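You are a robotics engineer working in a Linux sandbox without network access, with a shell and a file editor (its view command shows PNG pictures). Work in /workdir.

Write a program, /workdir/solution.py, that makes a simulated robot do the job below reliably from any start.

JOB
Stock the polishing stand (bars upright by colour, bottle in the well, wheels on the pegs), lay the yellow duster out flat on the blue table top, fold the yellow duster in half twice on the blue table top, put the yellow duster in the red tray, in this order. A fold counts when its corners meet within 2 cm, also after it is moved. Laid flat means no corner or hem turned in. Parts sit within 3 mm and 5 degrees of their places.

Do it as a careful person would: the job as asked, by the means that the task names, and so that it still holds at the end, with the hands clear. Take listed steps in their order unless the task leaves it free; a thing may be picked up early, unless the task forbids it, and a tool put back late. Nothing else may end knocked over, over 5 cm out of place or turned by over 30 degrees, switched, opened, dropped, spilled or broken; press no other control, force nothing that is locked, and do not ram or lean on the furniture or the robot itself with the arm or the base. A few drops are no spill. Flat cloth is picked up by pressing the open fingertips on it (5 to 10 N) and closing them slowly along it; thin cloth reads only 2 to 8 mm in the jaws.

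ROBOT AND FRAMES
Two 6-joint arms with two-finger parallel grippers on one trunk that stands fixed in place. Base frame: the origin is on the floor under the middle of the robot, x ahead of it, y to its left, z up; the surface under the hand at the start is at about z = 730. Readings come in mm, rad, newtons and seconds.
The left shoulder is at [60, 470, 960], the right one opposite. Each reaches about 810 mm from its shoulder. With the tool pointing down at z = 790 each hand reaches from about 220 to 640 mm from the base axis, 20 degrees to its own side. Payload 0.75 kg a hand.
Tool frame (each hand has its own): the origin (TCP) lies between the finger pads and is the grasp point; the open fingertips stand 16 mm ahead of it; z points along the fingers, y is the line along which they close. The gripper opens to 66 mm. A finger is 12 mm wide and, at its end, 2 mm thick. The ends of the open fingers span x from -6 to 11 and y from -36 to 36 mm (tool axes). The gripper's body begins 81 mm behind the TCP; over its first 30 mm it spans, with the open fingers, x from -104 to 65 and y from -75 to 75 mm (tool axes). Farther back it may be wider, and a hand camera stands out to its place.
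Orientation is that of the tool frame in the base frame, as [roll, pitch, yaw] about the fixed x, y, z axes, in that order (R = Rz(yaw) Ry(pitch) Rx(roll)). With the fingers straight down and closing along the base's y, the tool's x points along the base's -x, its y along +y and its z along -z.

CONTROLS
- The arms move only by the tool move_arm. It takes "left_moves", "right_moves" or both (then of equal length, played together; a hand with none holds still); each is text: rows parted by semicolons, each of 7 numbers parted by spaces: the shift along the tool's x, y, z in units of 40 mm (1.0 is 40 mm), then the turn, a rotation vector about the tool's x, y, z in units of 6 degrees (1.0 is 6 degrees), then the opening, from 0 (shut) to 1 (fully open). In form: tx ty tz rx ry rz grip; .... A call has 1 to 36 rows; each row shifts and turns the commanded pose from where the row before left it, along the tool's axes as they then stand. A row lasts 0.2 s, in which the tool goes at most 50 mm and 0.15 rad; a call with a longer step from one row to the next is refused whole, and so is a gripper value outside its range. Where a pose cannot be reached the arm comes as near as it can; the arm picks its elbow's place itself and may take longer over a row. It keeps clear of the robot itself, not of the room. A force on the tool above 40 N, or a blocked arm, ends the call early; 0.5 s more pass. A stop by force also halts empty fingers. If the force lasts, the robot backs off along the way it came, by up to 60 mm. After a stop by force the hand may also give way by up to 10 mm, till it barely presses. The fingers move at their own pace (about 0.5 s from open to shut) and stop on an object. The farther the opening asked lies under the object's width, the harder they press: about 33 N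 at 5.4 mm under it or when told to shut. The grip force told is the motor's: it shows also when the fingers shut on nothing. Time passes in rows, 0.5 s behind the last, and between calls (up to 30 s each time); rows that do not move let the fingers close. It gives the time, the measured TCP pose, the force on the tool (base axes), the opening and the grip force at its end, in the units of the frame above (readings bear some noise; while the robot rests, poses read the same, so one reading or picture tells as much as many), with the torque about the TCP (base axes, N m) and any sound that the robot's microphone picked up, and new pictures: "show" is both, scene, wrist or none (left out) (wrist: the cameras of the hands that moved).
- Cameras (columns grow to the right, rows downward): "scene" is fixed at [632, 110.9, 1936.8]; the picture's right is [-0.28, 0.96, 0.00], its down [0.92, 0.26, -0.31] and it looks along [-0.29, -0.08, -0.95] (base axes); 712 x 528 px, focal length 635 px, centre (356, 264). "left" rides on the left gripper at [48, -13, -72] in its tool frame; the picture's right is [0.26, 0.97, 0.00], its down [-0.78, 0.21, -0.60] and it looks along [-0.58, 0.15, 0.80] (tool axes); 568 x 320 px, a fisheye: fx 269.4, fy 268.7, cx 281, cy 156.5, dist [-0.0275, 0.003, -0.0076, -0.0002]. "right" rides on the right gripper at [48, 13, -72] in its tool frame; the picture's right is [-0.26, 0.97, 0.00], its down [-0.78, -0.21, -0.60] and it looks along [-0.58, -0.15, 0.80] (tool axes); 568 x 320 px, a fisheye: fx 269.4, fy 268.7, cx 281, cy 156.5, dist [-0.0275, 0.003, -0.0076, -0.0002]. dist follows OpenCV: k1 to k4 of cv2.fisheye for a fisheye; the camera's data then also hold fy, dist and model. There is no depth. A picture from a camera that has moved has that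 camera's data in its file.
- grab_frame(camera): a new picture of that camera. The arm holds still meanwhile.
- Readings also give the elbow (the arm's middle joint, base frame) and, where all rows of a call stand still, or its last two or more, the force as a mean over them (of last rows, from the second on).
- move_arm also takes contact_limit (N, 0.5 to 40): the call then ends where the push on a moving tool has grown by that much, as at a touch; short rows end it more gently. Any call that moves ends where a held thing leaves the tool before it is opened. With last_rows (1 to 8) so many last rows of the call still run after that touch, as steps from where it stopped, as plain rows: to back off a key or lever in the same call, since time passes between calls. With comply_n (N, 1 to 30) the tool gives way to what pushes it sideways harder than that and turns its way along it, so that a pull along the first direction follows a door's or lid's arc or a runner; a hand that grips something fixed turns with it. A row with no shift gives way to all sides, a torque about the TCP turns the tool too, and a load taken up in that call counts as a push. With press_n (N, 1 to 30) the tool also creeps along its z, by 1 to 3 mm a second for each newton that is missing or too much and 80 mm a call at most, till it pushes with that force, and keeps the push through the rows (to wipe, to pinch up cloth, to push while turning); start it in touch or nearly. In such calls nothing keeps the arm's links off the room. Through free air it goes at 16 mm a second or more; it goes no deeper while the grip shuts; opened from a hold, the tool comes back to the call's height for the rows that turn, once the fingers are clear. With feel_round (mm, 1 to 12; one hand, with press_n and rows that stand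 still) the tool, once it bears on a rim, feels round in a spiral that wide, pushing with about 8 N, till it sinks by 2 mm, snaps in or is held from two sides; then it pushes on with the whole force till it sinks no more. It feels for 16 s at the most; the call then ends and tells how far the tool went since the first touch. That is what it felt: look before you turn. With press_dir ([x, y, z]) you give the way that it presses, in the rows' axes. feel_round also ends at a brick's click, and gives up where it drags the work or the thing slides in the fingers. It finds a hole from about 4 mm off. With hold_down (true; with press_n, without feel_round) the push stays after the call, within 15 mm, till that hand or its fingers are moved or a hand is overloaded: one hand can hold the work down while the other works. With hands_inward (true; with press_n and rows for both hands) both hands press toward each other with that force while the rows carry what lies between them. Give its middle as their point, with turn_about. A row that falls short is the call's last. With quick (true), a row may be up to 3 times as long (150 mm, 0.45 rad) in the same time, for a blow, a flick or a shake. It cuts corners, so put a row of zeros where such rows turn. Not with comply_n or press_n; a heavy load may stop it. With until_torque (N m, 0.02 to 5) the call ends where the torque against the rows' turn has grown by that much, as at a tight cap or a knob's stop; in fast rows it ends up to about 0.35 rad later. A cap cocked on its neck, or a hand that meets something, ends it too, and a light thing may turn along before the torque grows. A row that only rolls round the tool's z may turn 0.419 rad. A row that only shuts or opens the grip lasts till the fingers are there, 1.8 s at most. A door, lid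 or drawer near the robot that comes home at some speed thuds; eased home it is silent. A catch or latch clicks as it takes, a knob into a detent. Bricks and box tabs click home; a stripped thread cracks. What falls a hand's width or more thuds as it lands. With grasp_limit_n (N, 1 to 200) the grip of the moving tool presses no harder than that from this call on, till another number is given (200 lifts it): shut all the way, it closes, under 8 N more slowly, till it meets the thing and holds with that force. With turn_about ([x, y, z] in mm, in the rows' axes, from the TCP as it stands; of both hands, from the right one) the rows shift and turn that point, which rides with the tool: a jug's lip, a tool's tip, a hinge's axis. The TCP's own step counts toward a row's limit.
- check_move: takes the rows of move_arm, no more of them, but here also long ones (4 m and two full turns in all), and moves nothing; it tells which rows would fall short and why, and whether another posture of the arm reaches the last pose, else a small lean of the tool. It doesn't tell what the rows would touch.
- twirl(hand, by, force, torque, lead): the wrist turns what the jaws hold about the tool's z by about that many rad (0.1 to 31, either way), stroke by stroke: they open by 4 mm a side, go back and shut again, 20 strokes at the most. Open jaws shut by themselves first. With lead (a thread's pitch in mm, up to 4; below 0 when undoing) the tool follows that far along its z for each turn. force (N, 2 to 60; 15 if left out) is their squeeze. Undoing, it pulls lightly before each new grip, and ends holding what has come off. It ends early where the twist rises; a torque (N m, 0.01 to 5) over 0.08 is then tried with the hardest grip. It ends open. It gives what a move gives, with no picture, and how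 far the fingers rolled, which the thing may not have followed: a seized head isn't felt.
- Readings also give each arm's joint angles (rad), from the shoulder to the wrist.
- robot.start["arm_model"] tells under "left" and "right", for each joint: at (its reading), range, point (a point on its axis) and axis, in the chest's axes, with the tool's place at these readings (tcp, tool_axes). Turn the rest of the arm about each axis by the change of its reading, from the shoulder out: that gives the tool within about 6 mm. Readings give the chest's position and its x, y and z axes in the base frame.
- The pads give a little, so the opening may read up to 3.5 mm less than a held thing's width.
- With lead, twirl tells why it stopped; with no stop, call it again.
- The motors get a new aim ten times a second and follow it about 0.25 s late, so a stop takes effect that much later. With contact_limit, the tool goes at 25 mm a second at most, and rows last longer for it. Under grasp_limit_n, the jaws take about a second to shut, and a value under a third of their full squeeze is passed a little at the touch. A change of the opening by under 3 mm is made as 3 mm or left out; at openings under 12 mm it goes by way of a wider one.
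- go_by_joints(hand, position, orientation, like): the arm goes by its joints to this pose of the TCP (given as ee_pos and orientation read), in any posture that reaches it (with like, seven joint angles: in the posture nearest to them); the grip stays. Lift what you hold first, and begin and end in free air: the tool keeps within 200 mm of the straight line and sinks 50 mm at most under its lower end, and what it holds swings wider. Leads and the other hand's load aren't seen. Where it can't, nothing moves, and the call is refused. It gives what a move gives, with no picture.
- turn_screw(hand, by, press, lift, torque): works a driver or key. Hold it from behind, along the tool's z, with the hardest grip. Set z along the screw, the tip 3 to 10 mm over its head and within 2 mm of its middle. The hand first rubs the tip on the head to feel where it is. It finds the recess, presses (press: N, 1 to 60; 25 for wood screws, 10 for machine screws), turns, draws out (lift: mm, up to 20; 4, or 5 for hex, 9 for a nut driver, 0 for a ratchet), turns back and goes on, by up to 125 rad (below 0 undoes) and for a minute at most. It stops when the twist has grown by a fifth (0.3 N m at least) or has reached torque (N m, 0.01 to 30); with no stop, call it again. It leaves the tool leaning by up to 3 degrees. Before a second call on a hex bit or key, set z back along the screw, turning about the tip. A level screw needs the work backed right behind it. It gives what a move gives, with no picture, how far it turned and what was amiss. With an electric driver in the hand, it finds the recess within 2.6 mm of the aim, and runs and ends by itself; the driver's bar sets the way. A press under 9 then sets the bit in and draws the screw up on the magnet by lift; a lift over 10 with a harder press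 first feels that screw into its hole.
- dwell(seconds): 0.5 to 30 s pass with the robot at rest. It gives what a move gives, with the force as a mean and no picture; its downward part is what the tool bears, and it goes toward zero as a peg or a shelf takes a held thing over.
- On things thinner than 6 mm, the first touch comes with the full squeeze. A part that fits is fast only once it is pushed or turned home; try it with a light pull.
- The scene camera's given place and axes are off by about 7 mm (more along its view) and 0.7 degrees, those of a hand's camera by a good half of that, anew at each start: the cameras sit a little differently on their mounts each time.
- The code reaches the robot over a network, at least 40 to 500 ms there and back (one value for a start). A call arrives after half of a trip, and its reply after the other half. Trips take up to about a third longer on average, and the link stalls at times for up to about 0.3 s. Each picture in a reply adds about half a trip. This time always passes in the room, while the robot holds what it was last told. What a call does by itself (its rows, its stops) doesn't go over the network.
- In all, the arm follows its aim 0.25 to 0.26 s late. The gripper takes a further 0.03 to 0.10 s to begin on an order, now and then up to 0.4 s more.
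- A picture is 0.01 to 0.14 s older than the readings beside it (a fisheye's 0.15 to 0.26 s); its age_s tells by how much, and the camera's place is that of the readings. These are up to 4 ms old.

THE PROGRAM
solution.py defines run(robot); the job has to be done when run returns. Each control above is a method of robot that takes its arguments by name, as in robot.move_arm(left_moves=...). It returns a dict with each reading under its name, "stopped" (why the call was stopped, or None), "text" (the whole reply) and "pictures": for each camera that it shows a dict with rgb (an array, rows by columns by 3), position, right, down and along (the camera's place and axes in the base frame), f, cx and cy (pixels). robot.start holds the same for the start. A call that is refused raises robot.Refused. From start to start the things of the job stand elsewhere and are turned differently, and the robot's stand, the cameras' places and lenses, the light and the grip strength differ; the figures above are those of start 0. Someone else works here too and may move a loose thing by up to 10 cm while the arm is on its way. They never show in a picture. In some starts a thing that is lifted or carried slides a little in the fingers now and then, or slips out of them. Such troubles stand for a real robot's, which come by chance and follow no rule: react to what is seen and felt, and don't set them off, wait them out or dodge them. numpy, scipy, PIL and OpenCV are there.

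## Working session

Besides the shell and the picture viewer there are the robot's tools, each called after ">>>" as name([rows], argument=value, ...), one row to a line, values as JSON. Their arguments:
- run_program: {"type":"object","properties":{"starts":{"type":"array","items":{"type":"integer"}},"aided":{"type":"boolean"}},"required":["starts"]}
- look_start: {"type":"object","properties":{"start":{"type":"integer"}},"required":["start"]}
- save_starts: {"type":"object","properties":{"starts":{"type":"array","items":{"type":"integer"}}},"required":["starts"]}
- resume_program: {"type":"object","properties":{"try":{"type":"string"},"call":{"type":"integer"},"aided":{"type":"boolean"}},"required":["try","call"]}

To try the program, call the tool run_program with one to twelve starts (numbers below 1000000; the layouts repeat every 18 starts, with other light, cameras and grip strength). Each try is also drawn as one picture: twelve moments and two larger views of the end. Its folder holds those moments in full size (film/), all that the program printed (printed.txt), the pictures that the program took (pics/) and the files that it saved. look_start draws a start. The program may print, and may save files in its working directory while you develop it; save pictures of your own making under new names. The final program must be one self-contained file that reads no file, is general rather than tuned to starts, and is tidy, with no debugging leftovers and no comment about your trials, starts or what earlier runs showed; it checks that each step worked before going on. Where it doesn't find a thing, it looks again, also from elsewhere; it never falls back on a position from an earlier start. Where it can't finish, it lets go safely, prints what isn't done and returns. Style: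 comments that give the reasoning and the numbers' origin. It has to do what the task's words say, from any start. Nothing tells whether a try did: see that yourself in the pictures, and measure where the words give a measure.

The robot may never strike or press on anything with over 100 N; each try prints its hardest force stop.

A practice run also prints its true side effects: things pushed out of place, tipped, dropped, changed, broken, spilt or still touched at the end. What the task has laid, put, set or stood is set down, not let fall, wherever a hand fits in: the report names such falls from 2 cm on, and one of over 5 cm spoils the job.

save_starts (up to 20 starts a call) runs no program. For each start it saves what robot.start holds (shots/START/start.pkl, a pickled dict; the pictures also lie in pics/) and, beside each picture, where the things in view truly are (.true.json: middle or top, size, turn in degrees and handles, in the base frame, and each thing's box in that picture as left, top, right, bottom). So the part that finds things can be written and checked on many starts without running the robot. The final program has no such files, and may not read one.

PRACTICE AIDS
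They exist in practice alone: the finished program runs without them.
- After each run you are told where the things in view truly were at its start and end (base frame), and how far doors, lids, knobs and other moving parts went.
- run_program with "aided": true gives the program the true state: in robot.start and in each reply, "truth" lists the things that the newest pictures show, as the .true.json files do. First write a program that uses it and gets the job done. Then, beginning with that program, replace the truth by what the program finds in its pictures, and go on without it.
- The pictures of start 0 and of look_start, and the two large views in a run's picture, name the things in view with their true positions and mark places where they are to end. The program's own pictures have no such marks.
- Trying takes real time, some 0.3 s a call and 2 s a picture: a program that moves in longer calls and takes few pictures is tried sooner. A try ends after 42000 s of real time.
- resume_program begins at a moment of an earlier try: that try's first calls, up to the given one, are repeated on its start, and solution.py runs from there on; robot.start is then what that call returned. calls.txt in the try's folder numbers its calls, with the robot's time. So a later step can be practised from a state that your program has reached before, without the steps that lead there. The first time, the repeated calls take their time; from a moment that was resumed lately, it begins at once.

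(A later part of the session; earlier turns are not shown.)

```bash
cd /workdir && cat src/60_hands.py src/55_cloth.py
```

```text
# ---------------------------------------------------------------- pinching and carrying cloth

PINCH = np.array([TIP_X, 0.0, TIP])     # where the fingertips meet, in the tool frame
SPAN = 36.0                             # the opening with which a pinch begins; from less the cloth slips out
PRESS = 6.0                             # N; with the joints' friction the fingertips then press about 9
TILTS = np.arange(-24, 79, 3) * DEG
# Corner points of what the hand has within the box of its body: bracket, rails, camera, wrist and fingers.
HAND_SHAPE = np.vstack([box_points(-104, 0, -42, 42, -111, -81), box_points(-28, 28, -75, 75, -111, -81),
                        box_points(30, 72, -34, 34, -110, -61), box_points(-45, 45, -45, 45, -260, -140),
                        box_points(-2, 9, -20, 20, TIP, TIP)])


class Lost(Exception):
    """A hand did not get the duster, or no longer has it."""


def tips_at(point, heading, lean=0.0, pitch=0.0, roll=0.0):
    """A hand with its fingertips at a point, and the ridge in its jaws along `heading`. The fingers swing from
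    straight down by `lean` along the ridge, which leaves the jaws level, and then by `pitch` to its left."""
    R = rot(pitch * rot_z(heading)[:, 0]) @ hand_turn(heading, lean) @ rot_z(-roll)
    return Pose(point - R @ PINCH, R)


def reaching(arm, point, heading, least=-np.inf, roll=0.0):
    """Such poses for each of the TILTS in the arm's plane, with no less lean than `least`."""
    off = bearing(arm, point) - heading
    leans = np.maximum(least, np.arcsin(np.sin(TILTS) * np.cos(off)))
    pitches = np.arctan(np.tan(TILTS) * np.sin(off))
    return [tips_at(point, heading, lean, pitch, roll) for lean, pitch in zip(leans, pitches)]


def least_lean(apart):
    """Hands that face each other have to lean apart by so much, or their brackets meet."""
    return min(36 * DEG, (255 - apart) * 0.22 * DEG)


def tips(arm):
    return arm.pose(PINCH)


def holding(arm):
    return 0.8 < arm.width < 16         # empty jaws read 0, a pinch of the duster 2 and more


def closing(span, step):
    """Openings, one for each row, that shut the jaws slowly. They take no small steps under 12 mm."""
    return np.r_[np.linspace(span, 13, int(span / step) - 1)[1:], 0, 0]


def angle_of(way):
    return np.arctan2(way[1], way[0])


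def left_of(way):
    return np.array([-way[1], way[0]])


def bearing(arm, point):
    """The heading from the shoulder to a point: leaning this way lengthens the reach most."""
    return angle_of(point[:2] - arm.shoulder[:2])


def heading_of(pose):
    """The heading that a hand has when it is set upright by the shortest turn."""
    axis = np.cross(pose.R[:, 2], -UP)
    return angle_of(-rot(unit(axis) * np.arctan2(norm(axis), -pose.R[2, 2])) @ pose.R[:, 0])


def hands_gaps(lefts, rights):
    """The gap between the hands for each pair of these poses: the widest slab that fits between them."""
    yaw = angle_of(lefts[0](PINCH) - rights[0](PINCH))
    normals = np.array([(rot_z(yaw + turn * DEG) @ rot_y(tilt * DEG))[:, 0]
                        for turn in (-30, 0, 30) for tilt in range(-45, 46, 15)]).T
    left, right = (np.array([pose(HAND_SHAPE) for pose in poses]) @ normals for poses in (lefts, rights))
    return (left.min(1)[:, None] - right.max(1)).max(2)


def forearm_gap(arm, pose, other):
    """How near the other hand, at its pose, is to the axis of this arm's forearm."""
    return norm(np.linspace(*arm.joints_at(arm.solve(pose)), 12)[:, None] - other(HAND_BODY)).min()


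def paced(stations, speed):
    """One row of numbers for each row of a move through these stations."""
    lengths = np.r_[0, np.cumsum(norm(np.diff(stations, axis=0)) + 1e-3)]
    marks = lengths[-1] * np.r_[0, eased(lengths[-1] / speed)]
    return np.array([np.interp(marks, lengths, column) for column in np.transpose(stations)]).T


def flinging(end, way, start, run, length):
    """The points, one for each row, at which the fingertips fling out what hangs `length` below them, and lay it down.

    Let straight down, its lower end would as likely turn under as not. So the hands go along `way` for half of its
    swing, from `start` to `run` beyond the `end`, and drop as it whips out ahead of them. Then they draw it back, slowly
    lest it slide on. The numbers are those that opened the worst curled ends in a model of a hanging chain.
    """
    low = 0.54 * length
    swing = [(start, length + 40), (0.47 * start + 0.53 * run, length + 22), (run, length + 40), (run - 32, min(length, low + 122))]
    drag = paced([(run - 46, low), (0.56 * (run - 46), 0.8 * low), (0.24 * (run - 46), 0.45 * low), (8, 24), (0, 9)], 28)
    return [at(end + step * way, height) for step, height in [*swing, *drag]]


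class Pincher(Stocker):
    rolls = None                        # by how much each hand, as it pinched, was turned from facing the other

    def carried(self, arm, options, quick_rows):
        """A path through one of each row's poses: it tilts the hand as little and as smoothly as the reach and
        the things around allow. The first row of `options` is where the hand stands."""
        offs = np.array([rotvec(arm.pose.R @ pose.R.T) for pose in options[0]])
        first = np.argmin(norm(offs))
        columns, body = self.obstacles(), hand_points(8)
        change, calm_rows = np.abs(TILTS - TILTS[:, None]), len(options) - 1 - quick_rows
        totals, rows, choices, joints = 9 * change[first], [], [], []
        for k, poses in enumerate(options[1:], 1):
            askew = rot(offs[first] * max(0.0, 1 - k / max(12, 0.6 * calm_rows)))     # what the hand is turned otherwise goes out on the way
            rows.append([Pose(pose(PINCH) - askew @ pose.R @ PINCH, askew @ pose.R) for pose in poses])
            joints.append(np.array([arm.solve(pose) for pose in rows[-1]]))
            rooms = np.minimum(joints[-1] - arm.low, arm.high - joints[-1]).min(1)
            gaps = np.array([min(columns.clearance(pose(body)), pose(HAND_BODY)[:, 2].min() - TABLE_Z) for pose in rows[-1]])
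            steps = change + 99 * (change > (7 if k <= calm_rows else 19) * DEG)
            if k > calm_rows:           # a joint turns 0.4 rad in a row; for more, the row lasts longer
                steps = steps + 20 * (np.abs(joints[-1][:, None] - joints[-2]).max(2) - 0.36).clip(0)
            choices.append((totals + steps).argmin(1))
            totals = (totals + steps).min(1) + 0.3 * np.abs(TILTS) + 100 * (0.05 - rooms).clip(0) + 0.3 * (15 - gaps).clip(0)
        path, k = [], totals.argmin()
        for poses, choice in zip(rows[::-1], choices[::-1]):
            path.insert(0, poses[k])
            k = choice[k]
        gap, room = min(columns.clearance(pose(body)) for pose in path), min(arm.room(pose) for pose in path)  # dbg
        if gap < 8 or room < 0: note("CARRY TIGHT", arm.name, gap, room)  # dbg
        return path

    def carry(self, arm, points, heading=None, speed=22.0, fling=()):
        """Take the fingertips through the points, and then through those of a `fling`, one in each row.
        By the last of the former the hand is turned to `heading`, or else in line with the arm."""
        points = paced([tips(arm), *points], speed)
        near, far = bearing(arm, points[0]), bearing(arm, points[-1])
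        headings = np.linspace(near + wrap(heading_of(arm.pose) - near),
                               far + (0.0 if heading is None else wrap(heading - far)), len(points))
        rows = [*zip(points, headings), *((point, headings[-1]) for point in fling)]
        self.bear({arm: self.carried(arm, [reaching(arm, *row) for row in rows], len(fling))}, len(fling))

    def carry_both(self, middles, apart, speed=22.0, toe=0.0, fling=(), yaw=0.0):
        """The same for the middle between both hands' fingertips. By the second point the hands are so far apart
        and side by side, facing `yaw`. With `toe` they turn the ends of what they hold away from the robot."""
        left, right = tips(self.left), tips(self.right)
        undone = np.maximum(0.0, 1 - np.arange(len(middles) + 1) / 2)
        yaws, spans = yaw + undone * wrap(angle_of(left - right) - np.pi / 2 - yaw), apart + undone * (norm(left - right) - apart)
        stations = [*paced(np.c_[[(left + right) / 2, *middles], 200 * yaws, spans], speed),     # a turn counts 200 mm a rad
                    *((*point, 0.0, apart) for point in fling)]
        paths = {arm: self.carried(arm, [
            reaching(arm, (x, y, z) + side * span / 2 * rot_z(turn / 200)[:, 1], turn / 200 - side * np.pi / 2,
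                     least_lean(span), self.rolls[arm.name] - side * toe) for x, y, z, turn, span in stations], len(fling))
            for arm, side in zip(self.arms, (1, -1))}
        gap = min(hands_gaps([a], [b]).min() for a, b in zip(*paths.values()))  # dbg
        if gap < 10: note("HANDS TIGHT", gap)  # dbg
        self.bear(paths, len(fling))

    def bear(self, paths, quick_rows=0):
        """Play paths, their last rows in a quick call, and make sure that the hands still hold."""
        count = len(next(iter(paths.values()))) - quick_rows
        for part, options in [(slice(count), {})] + [(slice(count, None), {"quick": True})] * (quick_rows > 0):
            if self.play({arm: path[part] for arm, path in paths.items()}, **options):
                raise Lost
            self.check_hold(*paths)

    def check_hold(self, *arms):
        if not all(holding(arm) for arm in arms):
            raise Lost

    def pinch_options(self, arm, spot, along, turns, span):
        """(cost, pose) for the ways to pinch at a spot, with the ridge turned from the direction `along` by
        one of `turns`. Upright and unturned is best."""
        columns, points, ahead = self.obstacles(), hand_points(span), bearing(arm, spot)
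        options = []
        for turn, flip in itertools.product(np.multiply(turns, DEG), (0, np.pi)):
            heading = angle_of(along) + turn + flip
            off = abs(wrap(heading - ahead))
            for lean in np.arange(-36, 37, 6) * DEG if off < 150 * DEG else ():
                pose = tips_at(at(spot, 0), heading, lean)
                if min(arm.room(pose), arm.room(hovering(pose, 75))) > 0.02:
                    gap = min(columns.clearance(pose(points)), columns.clearance(hovering(pose, 75)(points)))
                    if gap > 4:
                        options.append((1.5 * abs(lean) + lean ** 2 + abs(turn) + 0.25 * off - min(gap, 20) / 20, pose))
        return options

    def pinch_pose(self, arm, spot, along, turns=(0,), span=SPAN):
        """The best of those poses, or None."""
        options = self.pinch_options(arm, spot, along, turns, span)
        return min(options, key=lambda option: option[0], default=(0, None))[1]

    def best_pair(self, lefts, rights):
        """Of both hands' options, the cheapest pair (cost, left pose, right pose) that leaves room between the
        hands, and with which the wrists can turn till the hands are side by side; or None."""
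        if not lefts or not rights:
            return None
        turn = wrap(np.pi / 2 - angle_of(lefts[0][1](PINCH) - rights[0][1](PINCH)))
        costs = [np.array([cost + 99 * (abs(wrap(heading_of(pose) - bearing(arm, pose.p)) + turn) > 145 * DEG)
                           for cost, pose in options]) for arm, options in zip(self.arms, (lefts, rights))]
        lefts, rights = ([pose for _, pose in options] for options in (lefts, rights))
        totals = costs[0][:, None] + costs[1] + 99 * (hands_gaps(lefts, rights) < 15) + abs(turn) / 2
        for i, k in zip(*np.unravel_index(totals.argsort(axis=None), totals.shape)):
            if totals[i, k] > 50 or abs(turn) > 112 * DEG:
                return None
            # Closer than 65 mm the robot takes the arms to meet.
            if min(forearm_gap(self.left, lefts[i], rights[k]), forearm_gap(self.right, rights[k], lefts[i])) > 70:
                return totals[i, k], lefts[i], rights[k]
        return None

    def pinch_both(self, left, right, span=SPAN, together=False):
        """Pinch at both poses, the nearer one first, since the other arm reaches over it. Returns their distance.

        Closing `together`, both hands press before either draws the duster out of shape.
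        """
        facing = angle_of(left(PINCH) - right(PINCH))
        self.rolls = {"left": heading_of(left) - facing - np.pi, "right": heading_of(right) - facing}
        for arm, pose in sorted(zip(self.arms, (left, right)), key=lambda pair: pair[1].p[0]):
            if together:
                self.touch(arm, pose, span, PRESS)
            else:
                self.pinch(arm, pose, span)
        if together:
            widths = closing(span, 5)
            self.hold_still({arm: widths for arm in self.arms}, len(widths), grasp_limit_n=200)
            note("pinched both", self.left.width, self.right.width)
            self.check_hold(*self.arms)
        return norm(tips(self.left) - tips(self.right))

    def touch(self, arm, pose, span, force):
        """Come down on the table at a pose, the fingers `span` apart."""
        if pose is None:
            raise Lost
        self.fly(arm, hovering(pose, 75), opening=span)
        self.go(arm, hovering(pose, 18), speed=15)
        self.play({arm: [pose.raised(9)]})
        self.press(arm, force, 8)
        note("pressed", arm.name, tips(arm), arm.pose.p - pose.p, arm.force, "heading", heading_of(pose) / DEG, "lean", np.arccos(min(1, -pose.R[2, 2])) / DEG)

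    def stroke(self, arm, path, widths, force):
        """Go through a path on the table while the fingertips keep pressing."""
        self.play({arm: path}, {arm: widths}, pressing=True, press_n=force, press_dir=list(arm.aim_R.T @ -UP), grasp_limit_n=200)

    def pinch(self, arm, pose, span=SPAN):
        """Press the open fingertips on the table at a pose and close them."""
        self.touch(arm, pose, span, PRESS)
        widths = closing(span, 6)
        self.stroke(arm, [arm.pose] * len(widths), widths, PRESS)
        note("pinched", arm.name, arm.pose.p - pose.p, arm.force, arm.width)
        self.check_hold(arm)

    def let_go(self, *arms):
        self.hold_still({arm: 24.0 for arm in arms}, 2)
        self.play({arm: line(arm.pose, hovering(arm.pose, FLIGHT), 15) for arm in arms})
# ---------------------------------------------------------------- seeing the duster

SIDE = 292.0                            # of the square duster, measured in pictures of it lying flat
STEP = 2.0
BLUNT = 10.0                            # a corner that stays so far inside the square is turned in
SHORTEST_HEM = 85.0                     # on less there is no room for both hands


def cross(a, b):
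    return a[..., 0] * b[..., 1] - a[..., 1] * b[..., 0]


def meeting(first, second):
    """Where two lines, a point and a direction each, cross."""
    (a, u), (b, v) = first, second
    return a + u * cross(b - a, v) / (cross(u, v) + 1e-9)


class Corner:
    """A point of the outline with the directions of the two borders that leave it."""

    def __init__(self, point, legs, bow, view):
        self.point, self.legs = point, legs
        self.inward = unit(legs[0] + legs[1])
        self.angle = np.arccos(np.clip(legs[0] @ legs[1], -1, 1))
        # How unlike the duster's own corner it is, whose hems run straight and at a right angle: 1 to 2 for those.
        self.doubt = abs(self.angle - np.pi / 2) / (10 * DEG) + bow / 2
        # Folds make corners too, but mostly blunt ones, and their bulges are unevenly lit.
        grid = np.array([(a, b, 1) for a in range(5, 50, 3) for b in range(5, 50, 3) if a + b < 62], float)
        shade = np.log(view.colours(view.project(grid @ [[*legs[0], 0], [*legs[1], 0], at(point, 2)]), 0.5)[:, :2].mean(1) + 4)
        uneven = np.std(shade - grid @ np.linalg.lstsq(grid, shade, rcond=None)[0])
        self.chance = 1 / (1 + np.exp(max(0.0, self.angle - np.pi / 2) / (10 * DEG)) * (uneven / 0.06) ** 1.6)

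    @property
    def clean(self):
        return self.doubt < 3.3

    def inside(self, depth):
        return self.point + depth * self.inward


class Hem:
    """A straight stretch of the outline from a corner on; a whole one ends at the next corner."""

    def __init__(self, start, end, side, whole, chance=1.0, doubt=0.0):
        self.start, self.end, self.whole, self.chance, self.doubt = start, end, whole, chance, doubt
        self.way, self.length = unit(end - start), norm(end - start)
        self.inward = side * left_of(self.way)


class Cloth:
    """The duster's outline on the table, counterclockwise, with a point every STEP mm."""

    def __init__(self, view, blob, height):
        self.view = view
        contours = cv2.findContours(blob.astype(np.uint8), cv2.RETR_EXTERNAL, cv2.CHAIN_APPROX_NONE)[0]
        pixels = gaussian_filter1d(max(contours, key=len)[:, 0].astype(float), 1.0, axis=0, mode="wrap")
        pixels = self.on_edge(pixels)
        points = view.lift(pixels, height)[:, :2]
        if cross(points, np.roll(points, -1, 0)).sum() < 0:
            points = points[::-1]
        along = np.r_[0, np.cumsum(norm(points - np.roll(points, -1, 0)))]
        self.outline = np.array([np.interp(np.arange(0, along[-1], STEP), along[:-1], axis) for axis in points.T]).T
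        self.area = cross(points, np.roll(points, -1, 0)).sum() / 2
        self.middle = view.lift(mask_pixels(blob).mean(0), height)[:2]
        pixels = view.project(np.c_[self.outline, np.full(len(self.outline), TABLE_Z + height)])
        columns, rows = np.rint(pixels).astype(int).T
        self.free = view.shows(pixels) & grown(view.clear, -3)[rows.clip(0, blob.shape[0] - 1),
                                                               columns.clip(0, blob.shape[1] - 1)]

    def on_edge(self, pixels):
        """Move border pixels to where the colour is half way from yellow to its surroundings."""
        along = unit(np.roll(pixels, -2, 0) - np.roll(pixels, 2, 0))
        normals, offsets = np.c_[-along[:, 1], along[:, 0]], np.arange(-3, 3.1, 0.5)
        yellow = self.view.colours(pixels[:, None] + offsets[:, None] * normals[:, None]) @ (1.0, 0.3, -1.0)
        change = np.diff(yellow, axis=1) ** 2
        shift = change @ (offsets[1:] - 0.25) / (change.sum(1) + 1e-6)
        return pixels + gaussian_filter1d(shift, 1.0, mode="wrap")[:, None] * normals

    def corners(self):
        """The outline's convex bends, sharpest first."""
        points, span = self.outline, int(30 / STEP)
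        back, ahead = unit(np.roll(points, span, 0) - points), unit(np.roll(points, -span, 0) - points)
        angles = np.arctan2(cross(ahead, back), np.sum(ahead * back, 1)) % (2 * np.pi)
        found = []
        for k in np.argsort(angles):
            around = np.arange(k - span, k + span + 1) % len(points)
            if angles[k] > 140 * DEG or angles[around].min() < angles[k] or not self.free[around[5:-5]].all():
                continue
            lines, bow = [], 0.0
            for side in (1, -1):
                leg = (k + side * np.arange(int(8 / STEP), int(60 / STEP))) % len(points)
                leg = points[leg[self.free[leg]]] if self.free[leg].sum() > 8 else points[leg]
                axes = np.linalg.svd(leg - leg.mean(0))[2]
                lines.append((leg.mean(0), axes[0] * np.sign(axes[0] @ (leg.mean(0) - points[k]))))
                bow = max(bow, np.abs((leg - leg.mean(0)) @ axes[1]).max())
            meet = meeting(*lines)
            blunt = norm(meet - points[k])
            found.append(Corner(meet if blunt < 8 else points[k], (lines[0][1], lines[1][1]), max(bow, blunt / 3), self.view))
        return found

    def hems(self):
        """The straight stretches of the outline that begin at a corner."""
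        corners, found = [corner for corner in self.corners() if corner.doubt < 4.5], []
        for corner, side in itertools.product(corners, (1, -1)):
            first = np.argmin(norm(self.outline - corner.point))
            indices = (first + side * np.arange(int((SIDE + 24) / STEP))) % len(self.outline)
            run = self.outline[indices] - corner.point
            for k in range(len(run) - 1, int(SHORTEST_HEM / STEP), -1):
                way, length = unit(run[k]), norm(run[k])
                if (np.abs(cross(run[:k], way)).max() < 4 + length / 30 and way @ corner.legs[side < 0] > np.cos(20 * DEG)
                        and length > SHORTEST_HEM and self.free[indices[:k]].mean() > 0.8):
                    partners = [other for other in corners if norm(other.point - corner.point - run[k]) < 28
                                and norm(other.point - corner.point) > SIDE - 30]
                    if not partners or partners[0].chance < corner.chance:
                        found.append(Hem(corner.point, corner.point + run[k], side, False, corner.chance, corner.doubt))
                    if partners and side > 0:
                        # A fold across the duster has two square corners as well, so a whole hem is less sure.
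                        other = partners[0]
                        chance = np.sort([corner.chance, other.chance]) @ (0.3, 0.7) - 0.15
                        found.append(Hem(corner.point, other.point, side, True, chance, max(corner.doubt, other.doubt)))
                    break
        return found

    def rectangle(self):
        """Corners of the rectangle along whose sides most of the outline runs, counterclockwise."""
        points = self.outline[self.free]
        (x, y), size, angle = cv2.minAreaRect(points.astype(np.float32))

        def misses(v):
            local = np.abs((points - v[:2]) @ rot_z(v[2])[:2, :2])
            return (local - v[3:]).max(1)

        v = least_squares(misses, [x, y, angle * DEG, size[0] / 2, size[1] / 2], loss="cauchy",
                          f_scale=2.0, x_scale=[1, 1, 0.01, 1, 1]).x
        return v[:2] + (v[3:] * [(1, 1), (-1, 1), (-1, -1), (1, -1)]) @ rot_z(v[2])[:2, :2].T

    def frame(self):
        """That rectangle's middle, the direction of its sides that point away from the robot, and its depth and width."""
        corners = self.rectangle()
        sides = np.roll(corners, -1, 0) - corners
        k = np.argmax(unit(sides)[:, 0])
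        return corners.mean(0), unit(sides[k]), norm(sides[[k, k - 1]])

    def end(self, way, width, guess, depth):
        """The middle of the duster's last `depth` mm along `way`, and the direction that this end faces.
        The duster is `width` wide there, with its middle about in line with the point `guess`."""
        points = self.outline[self.free]
        front = (points @ way).max(initial=-1e3)
        points = points[points @ way > front - depth]
        if len(points) * STEP < 0.6 * width:
            raise Lost

        def misses(v):
            local = (points - v[:2]) @ rot_z(angle_of(way) + v[2])[:2, :2]
            return np.r_[softened(np.maximum(local[:, 0], np.abs(local[:, 1]) - width / 2), 2.0), cross(way, v[:2] - guess) / 20]

        starts = [guess + (front - 3 - guess @ way) * way + aside * left_of(way) for aside in (0, -20, 20)]
        v = min((least_squares(misses, [*start, 0.0], x_scale=[1, 1, 0.01]) for start in starts), key=lambda fit: fit.cost).x
        return v[:2], rot_z(angle_of(way) + v[2])[:2, 0]

    def chord(self, point, way, half_width=12.0):
        """The middle and the length of the cloth's extent along `way` through a point."""
        offsets = self.outline - point
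        along = offsets[np.abs(cross(offsets, way)) < half_width] @ way
        if not along.min(initial=0) < 0 < along.max(initial=0):
            raise Lost
        back, front = np.median(along[along < 0]), np.median(along[along > 0])
        return point + (back + front) / 2 * way, front - back

    def nearest(self, point):
        return self.outline[np.argmin(norm(self.outline - point))]

    def square(self):
        """Whether the whole square shows, its corners perhaps turned in."""
        return np.abs(sides_of(self.rectangle()) - SIDE).max() < 22

    def quad(self):
        """Where the hems would meet if they ran straight on at each corner of that rectangle."""
        corners, meets = self.rectangle(), []
        for k, corner in enumerate(corners):
            lines = []
            for other in corners[[k - 1, k - 3]]:
                way, offsets = unit(other - corner), self.outline - corner
                along, aside = offsets @ way, cross(way, offsets)
                near = (np.abs(aside) < 25) & (along > 30) & (along < 150)
                fit = least_squares(lambda v: v[0] + v[1] * along[near] / 100 - aside[near], [0, 0], loss="cauchy").x if near.any() else (0, 0)
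                lines.append((corner + fit[0] * left_of(way), way + fit[1] / 100 * left_of(way)))
            meets.append(meeting(*lines))
        return np.array(meets)

    def shortfalls(self):
        """How far the outline stays from each of those points."""
        return np.array([norm(self.outline - corner).min() for corner in self.quad()])

    def sides(self):
        """The hems of that square, less what is turned in at their ends."""
        corners, trims = self.quad(), [1.4 * short * (short > BLUNT) for short in self.shortfalls().clip(0, 35)]
        ways = unit(corners - np.roll(corners, 1, 0))
        return [Hem(corners[k - 1] + trims[k - 1] * ways[k], corners[k] - trims[k] * ways[k], 1, True,
                    1 - 0.6 * (trims[k - 1] > 0) - 0.6 * (trims[k] > 0)) for k in range(4)]

    def flat(self, blunt):
        return (self.area > 0.96 * SIDE ** 2 and np.abs(sides_of(self.rectangle()) - SIDE).max() < 14
                and self.shortfalls().max() < blunt)

    def folded(self, length):
        """Whether the outline is a neat rectangle, half the duster's side by `length`. A fold's bend takes up to 5 mm,
        and layers that miss each other by 2 cm add 1 cm or more."""
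        size = np.sort(self.frame()[2])
        excess = size - (SIDE / 2, length)
        return -11 < excess.min() and excess.max() < 10 and self.area > 0.93 * size.prod() and self.shortfalls().max() < 18


def sides_of(corners):
    return norm(corners - np.roll(corners, -1, 0))


def cloth_in(view, height=2.0):
    """The duster as a picture shows it, taken to lie so high over the table; None if it doesn't show."""
    # The arms are known only roughly by their poses. Better, all that is neither duster nor table hides something.
    known, view.clear = view.clear, np.ones_like(view.clear)
    yellow, (u, v) = view.painted("yellow"), (view.chroma - view.reference).transpose(2, 0, 1)
    view.clear = known | grown(grown(yellow | (v - u > -0.2) & (view.light > 22), 2), -2)
    found = blobs(grown(grown(yellow, 2), -2), 300)
    return Cloth(view, found[0], height) if found else None
```

```bash
cd /workdir && ./b.sh main_g && python3 -c "
import ast;ast.parse(open('solution.py').read())" && echo ok
```

```text
ok
```

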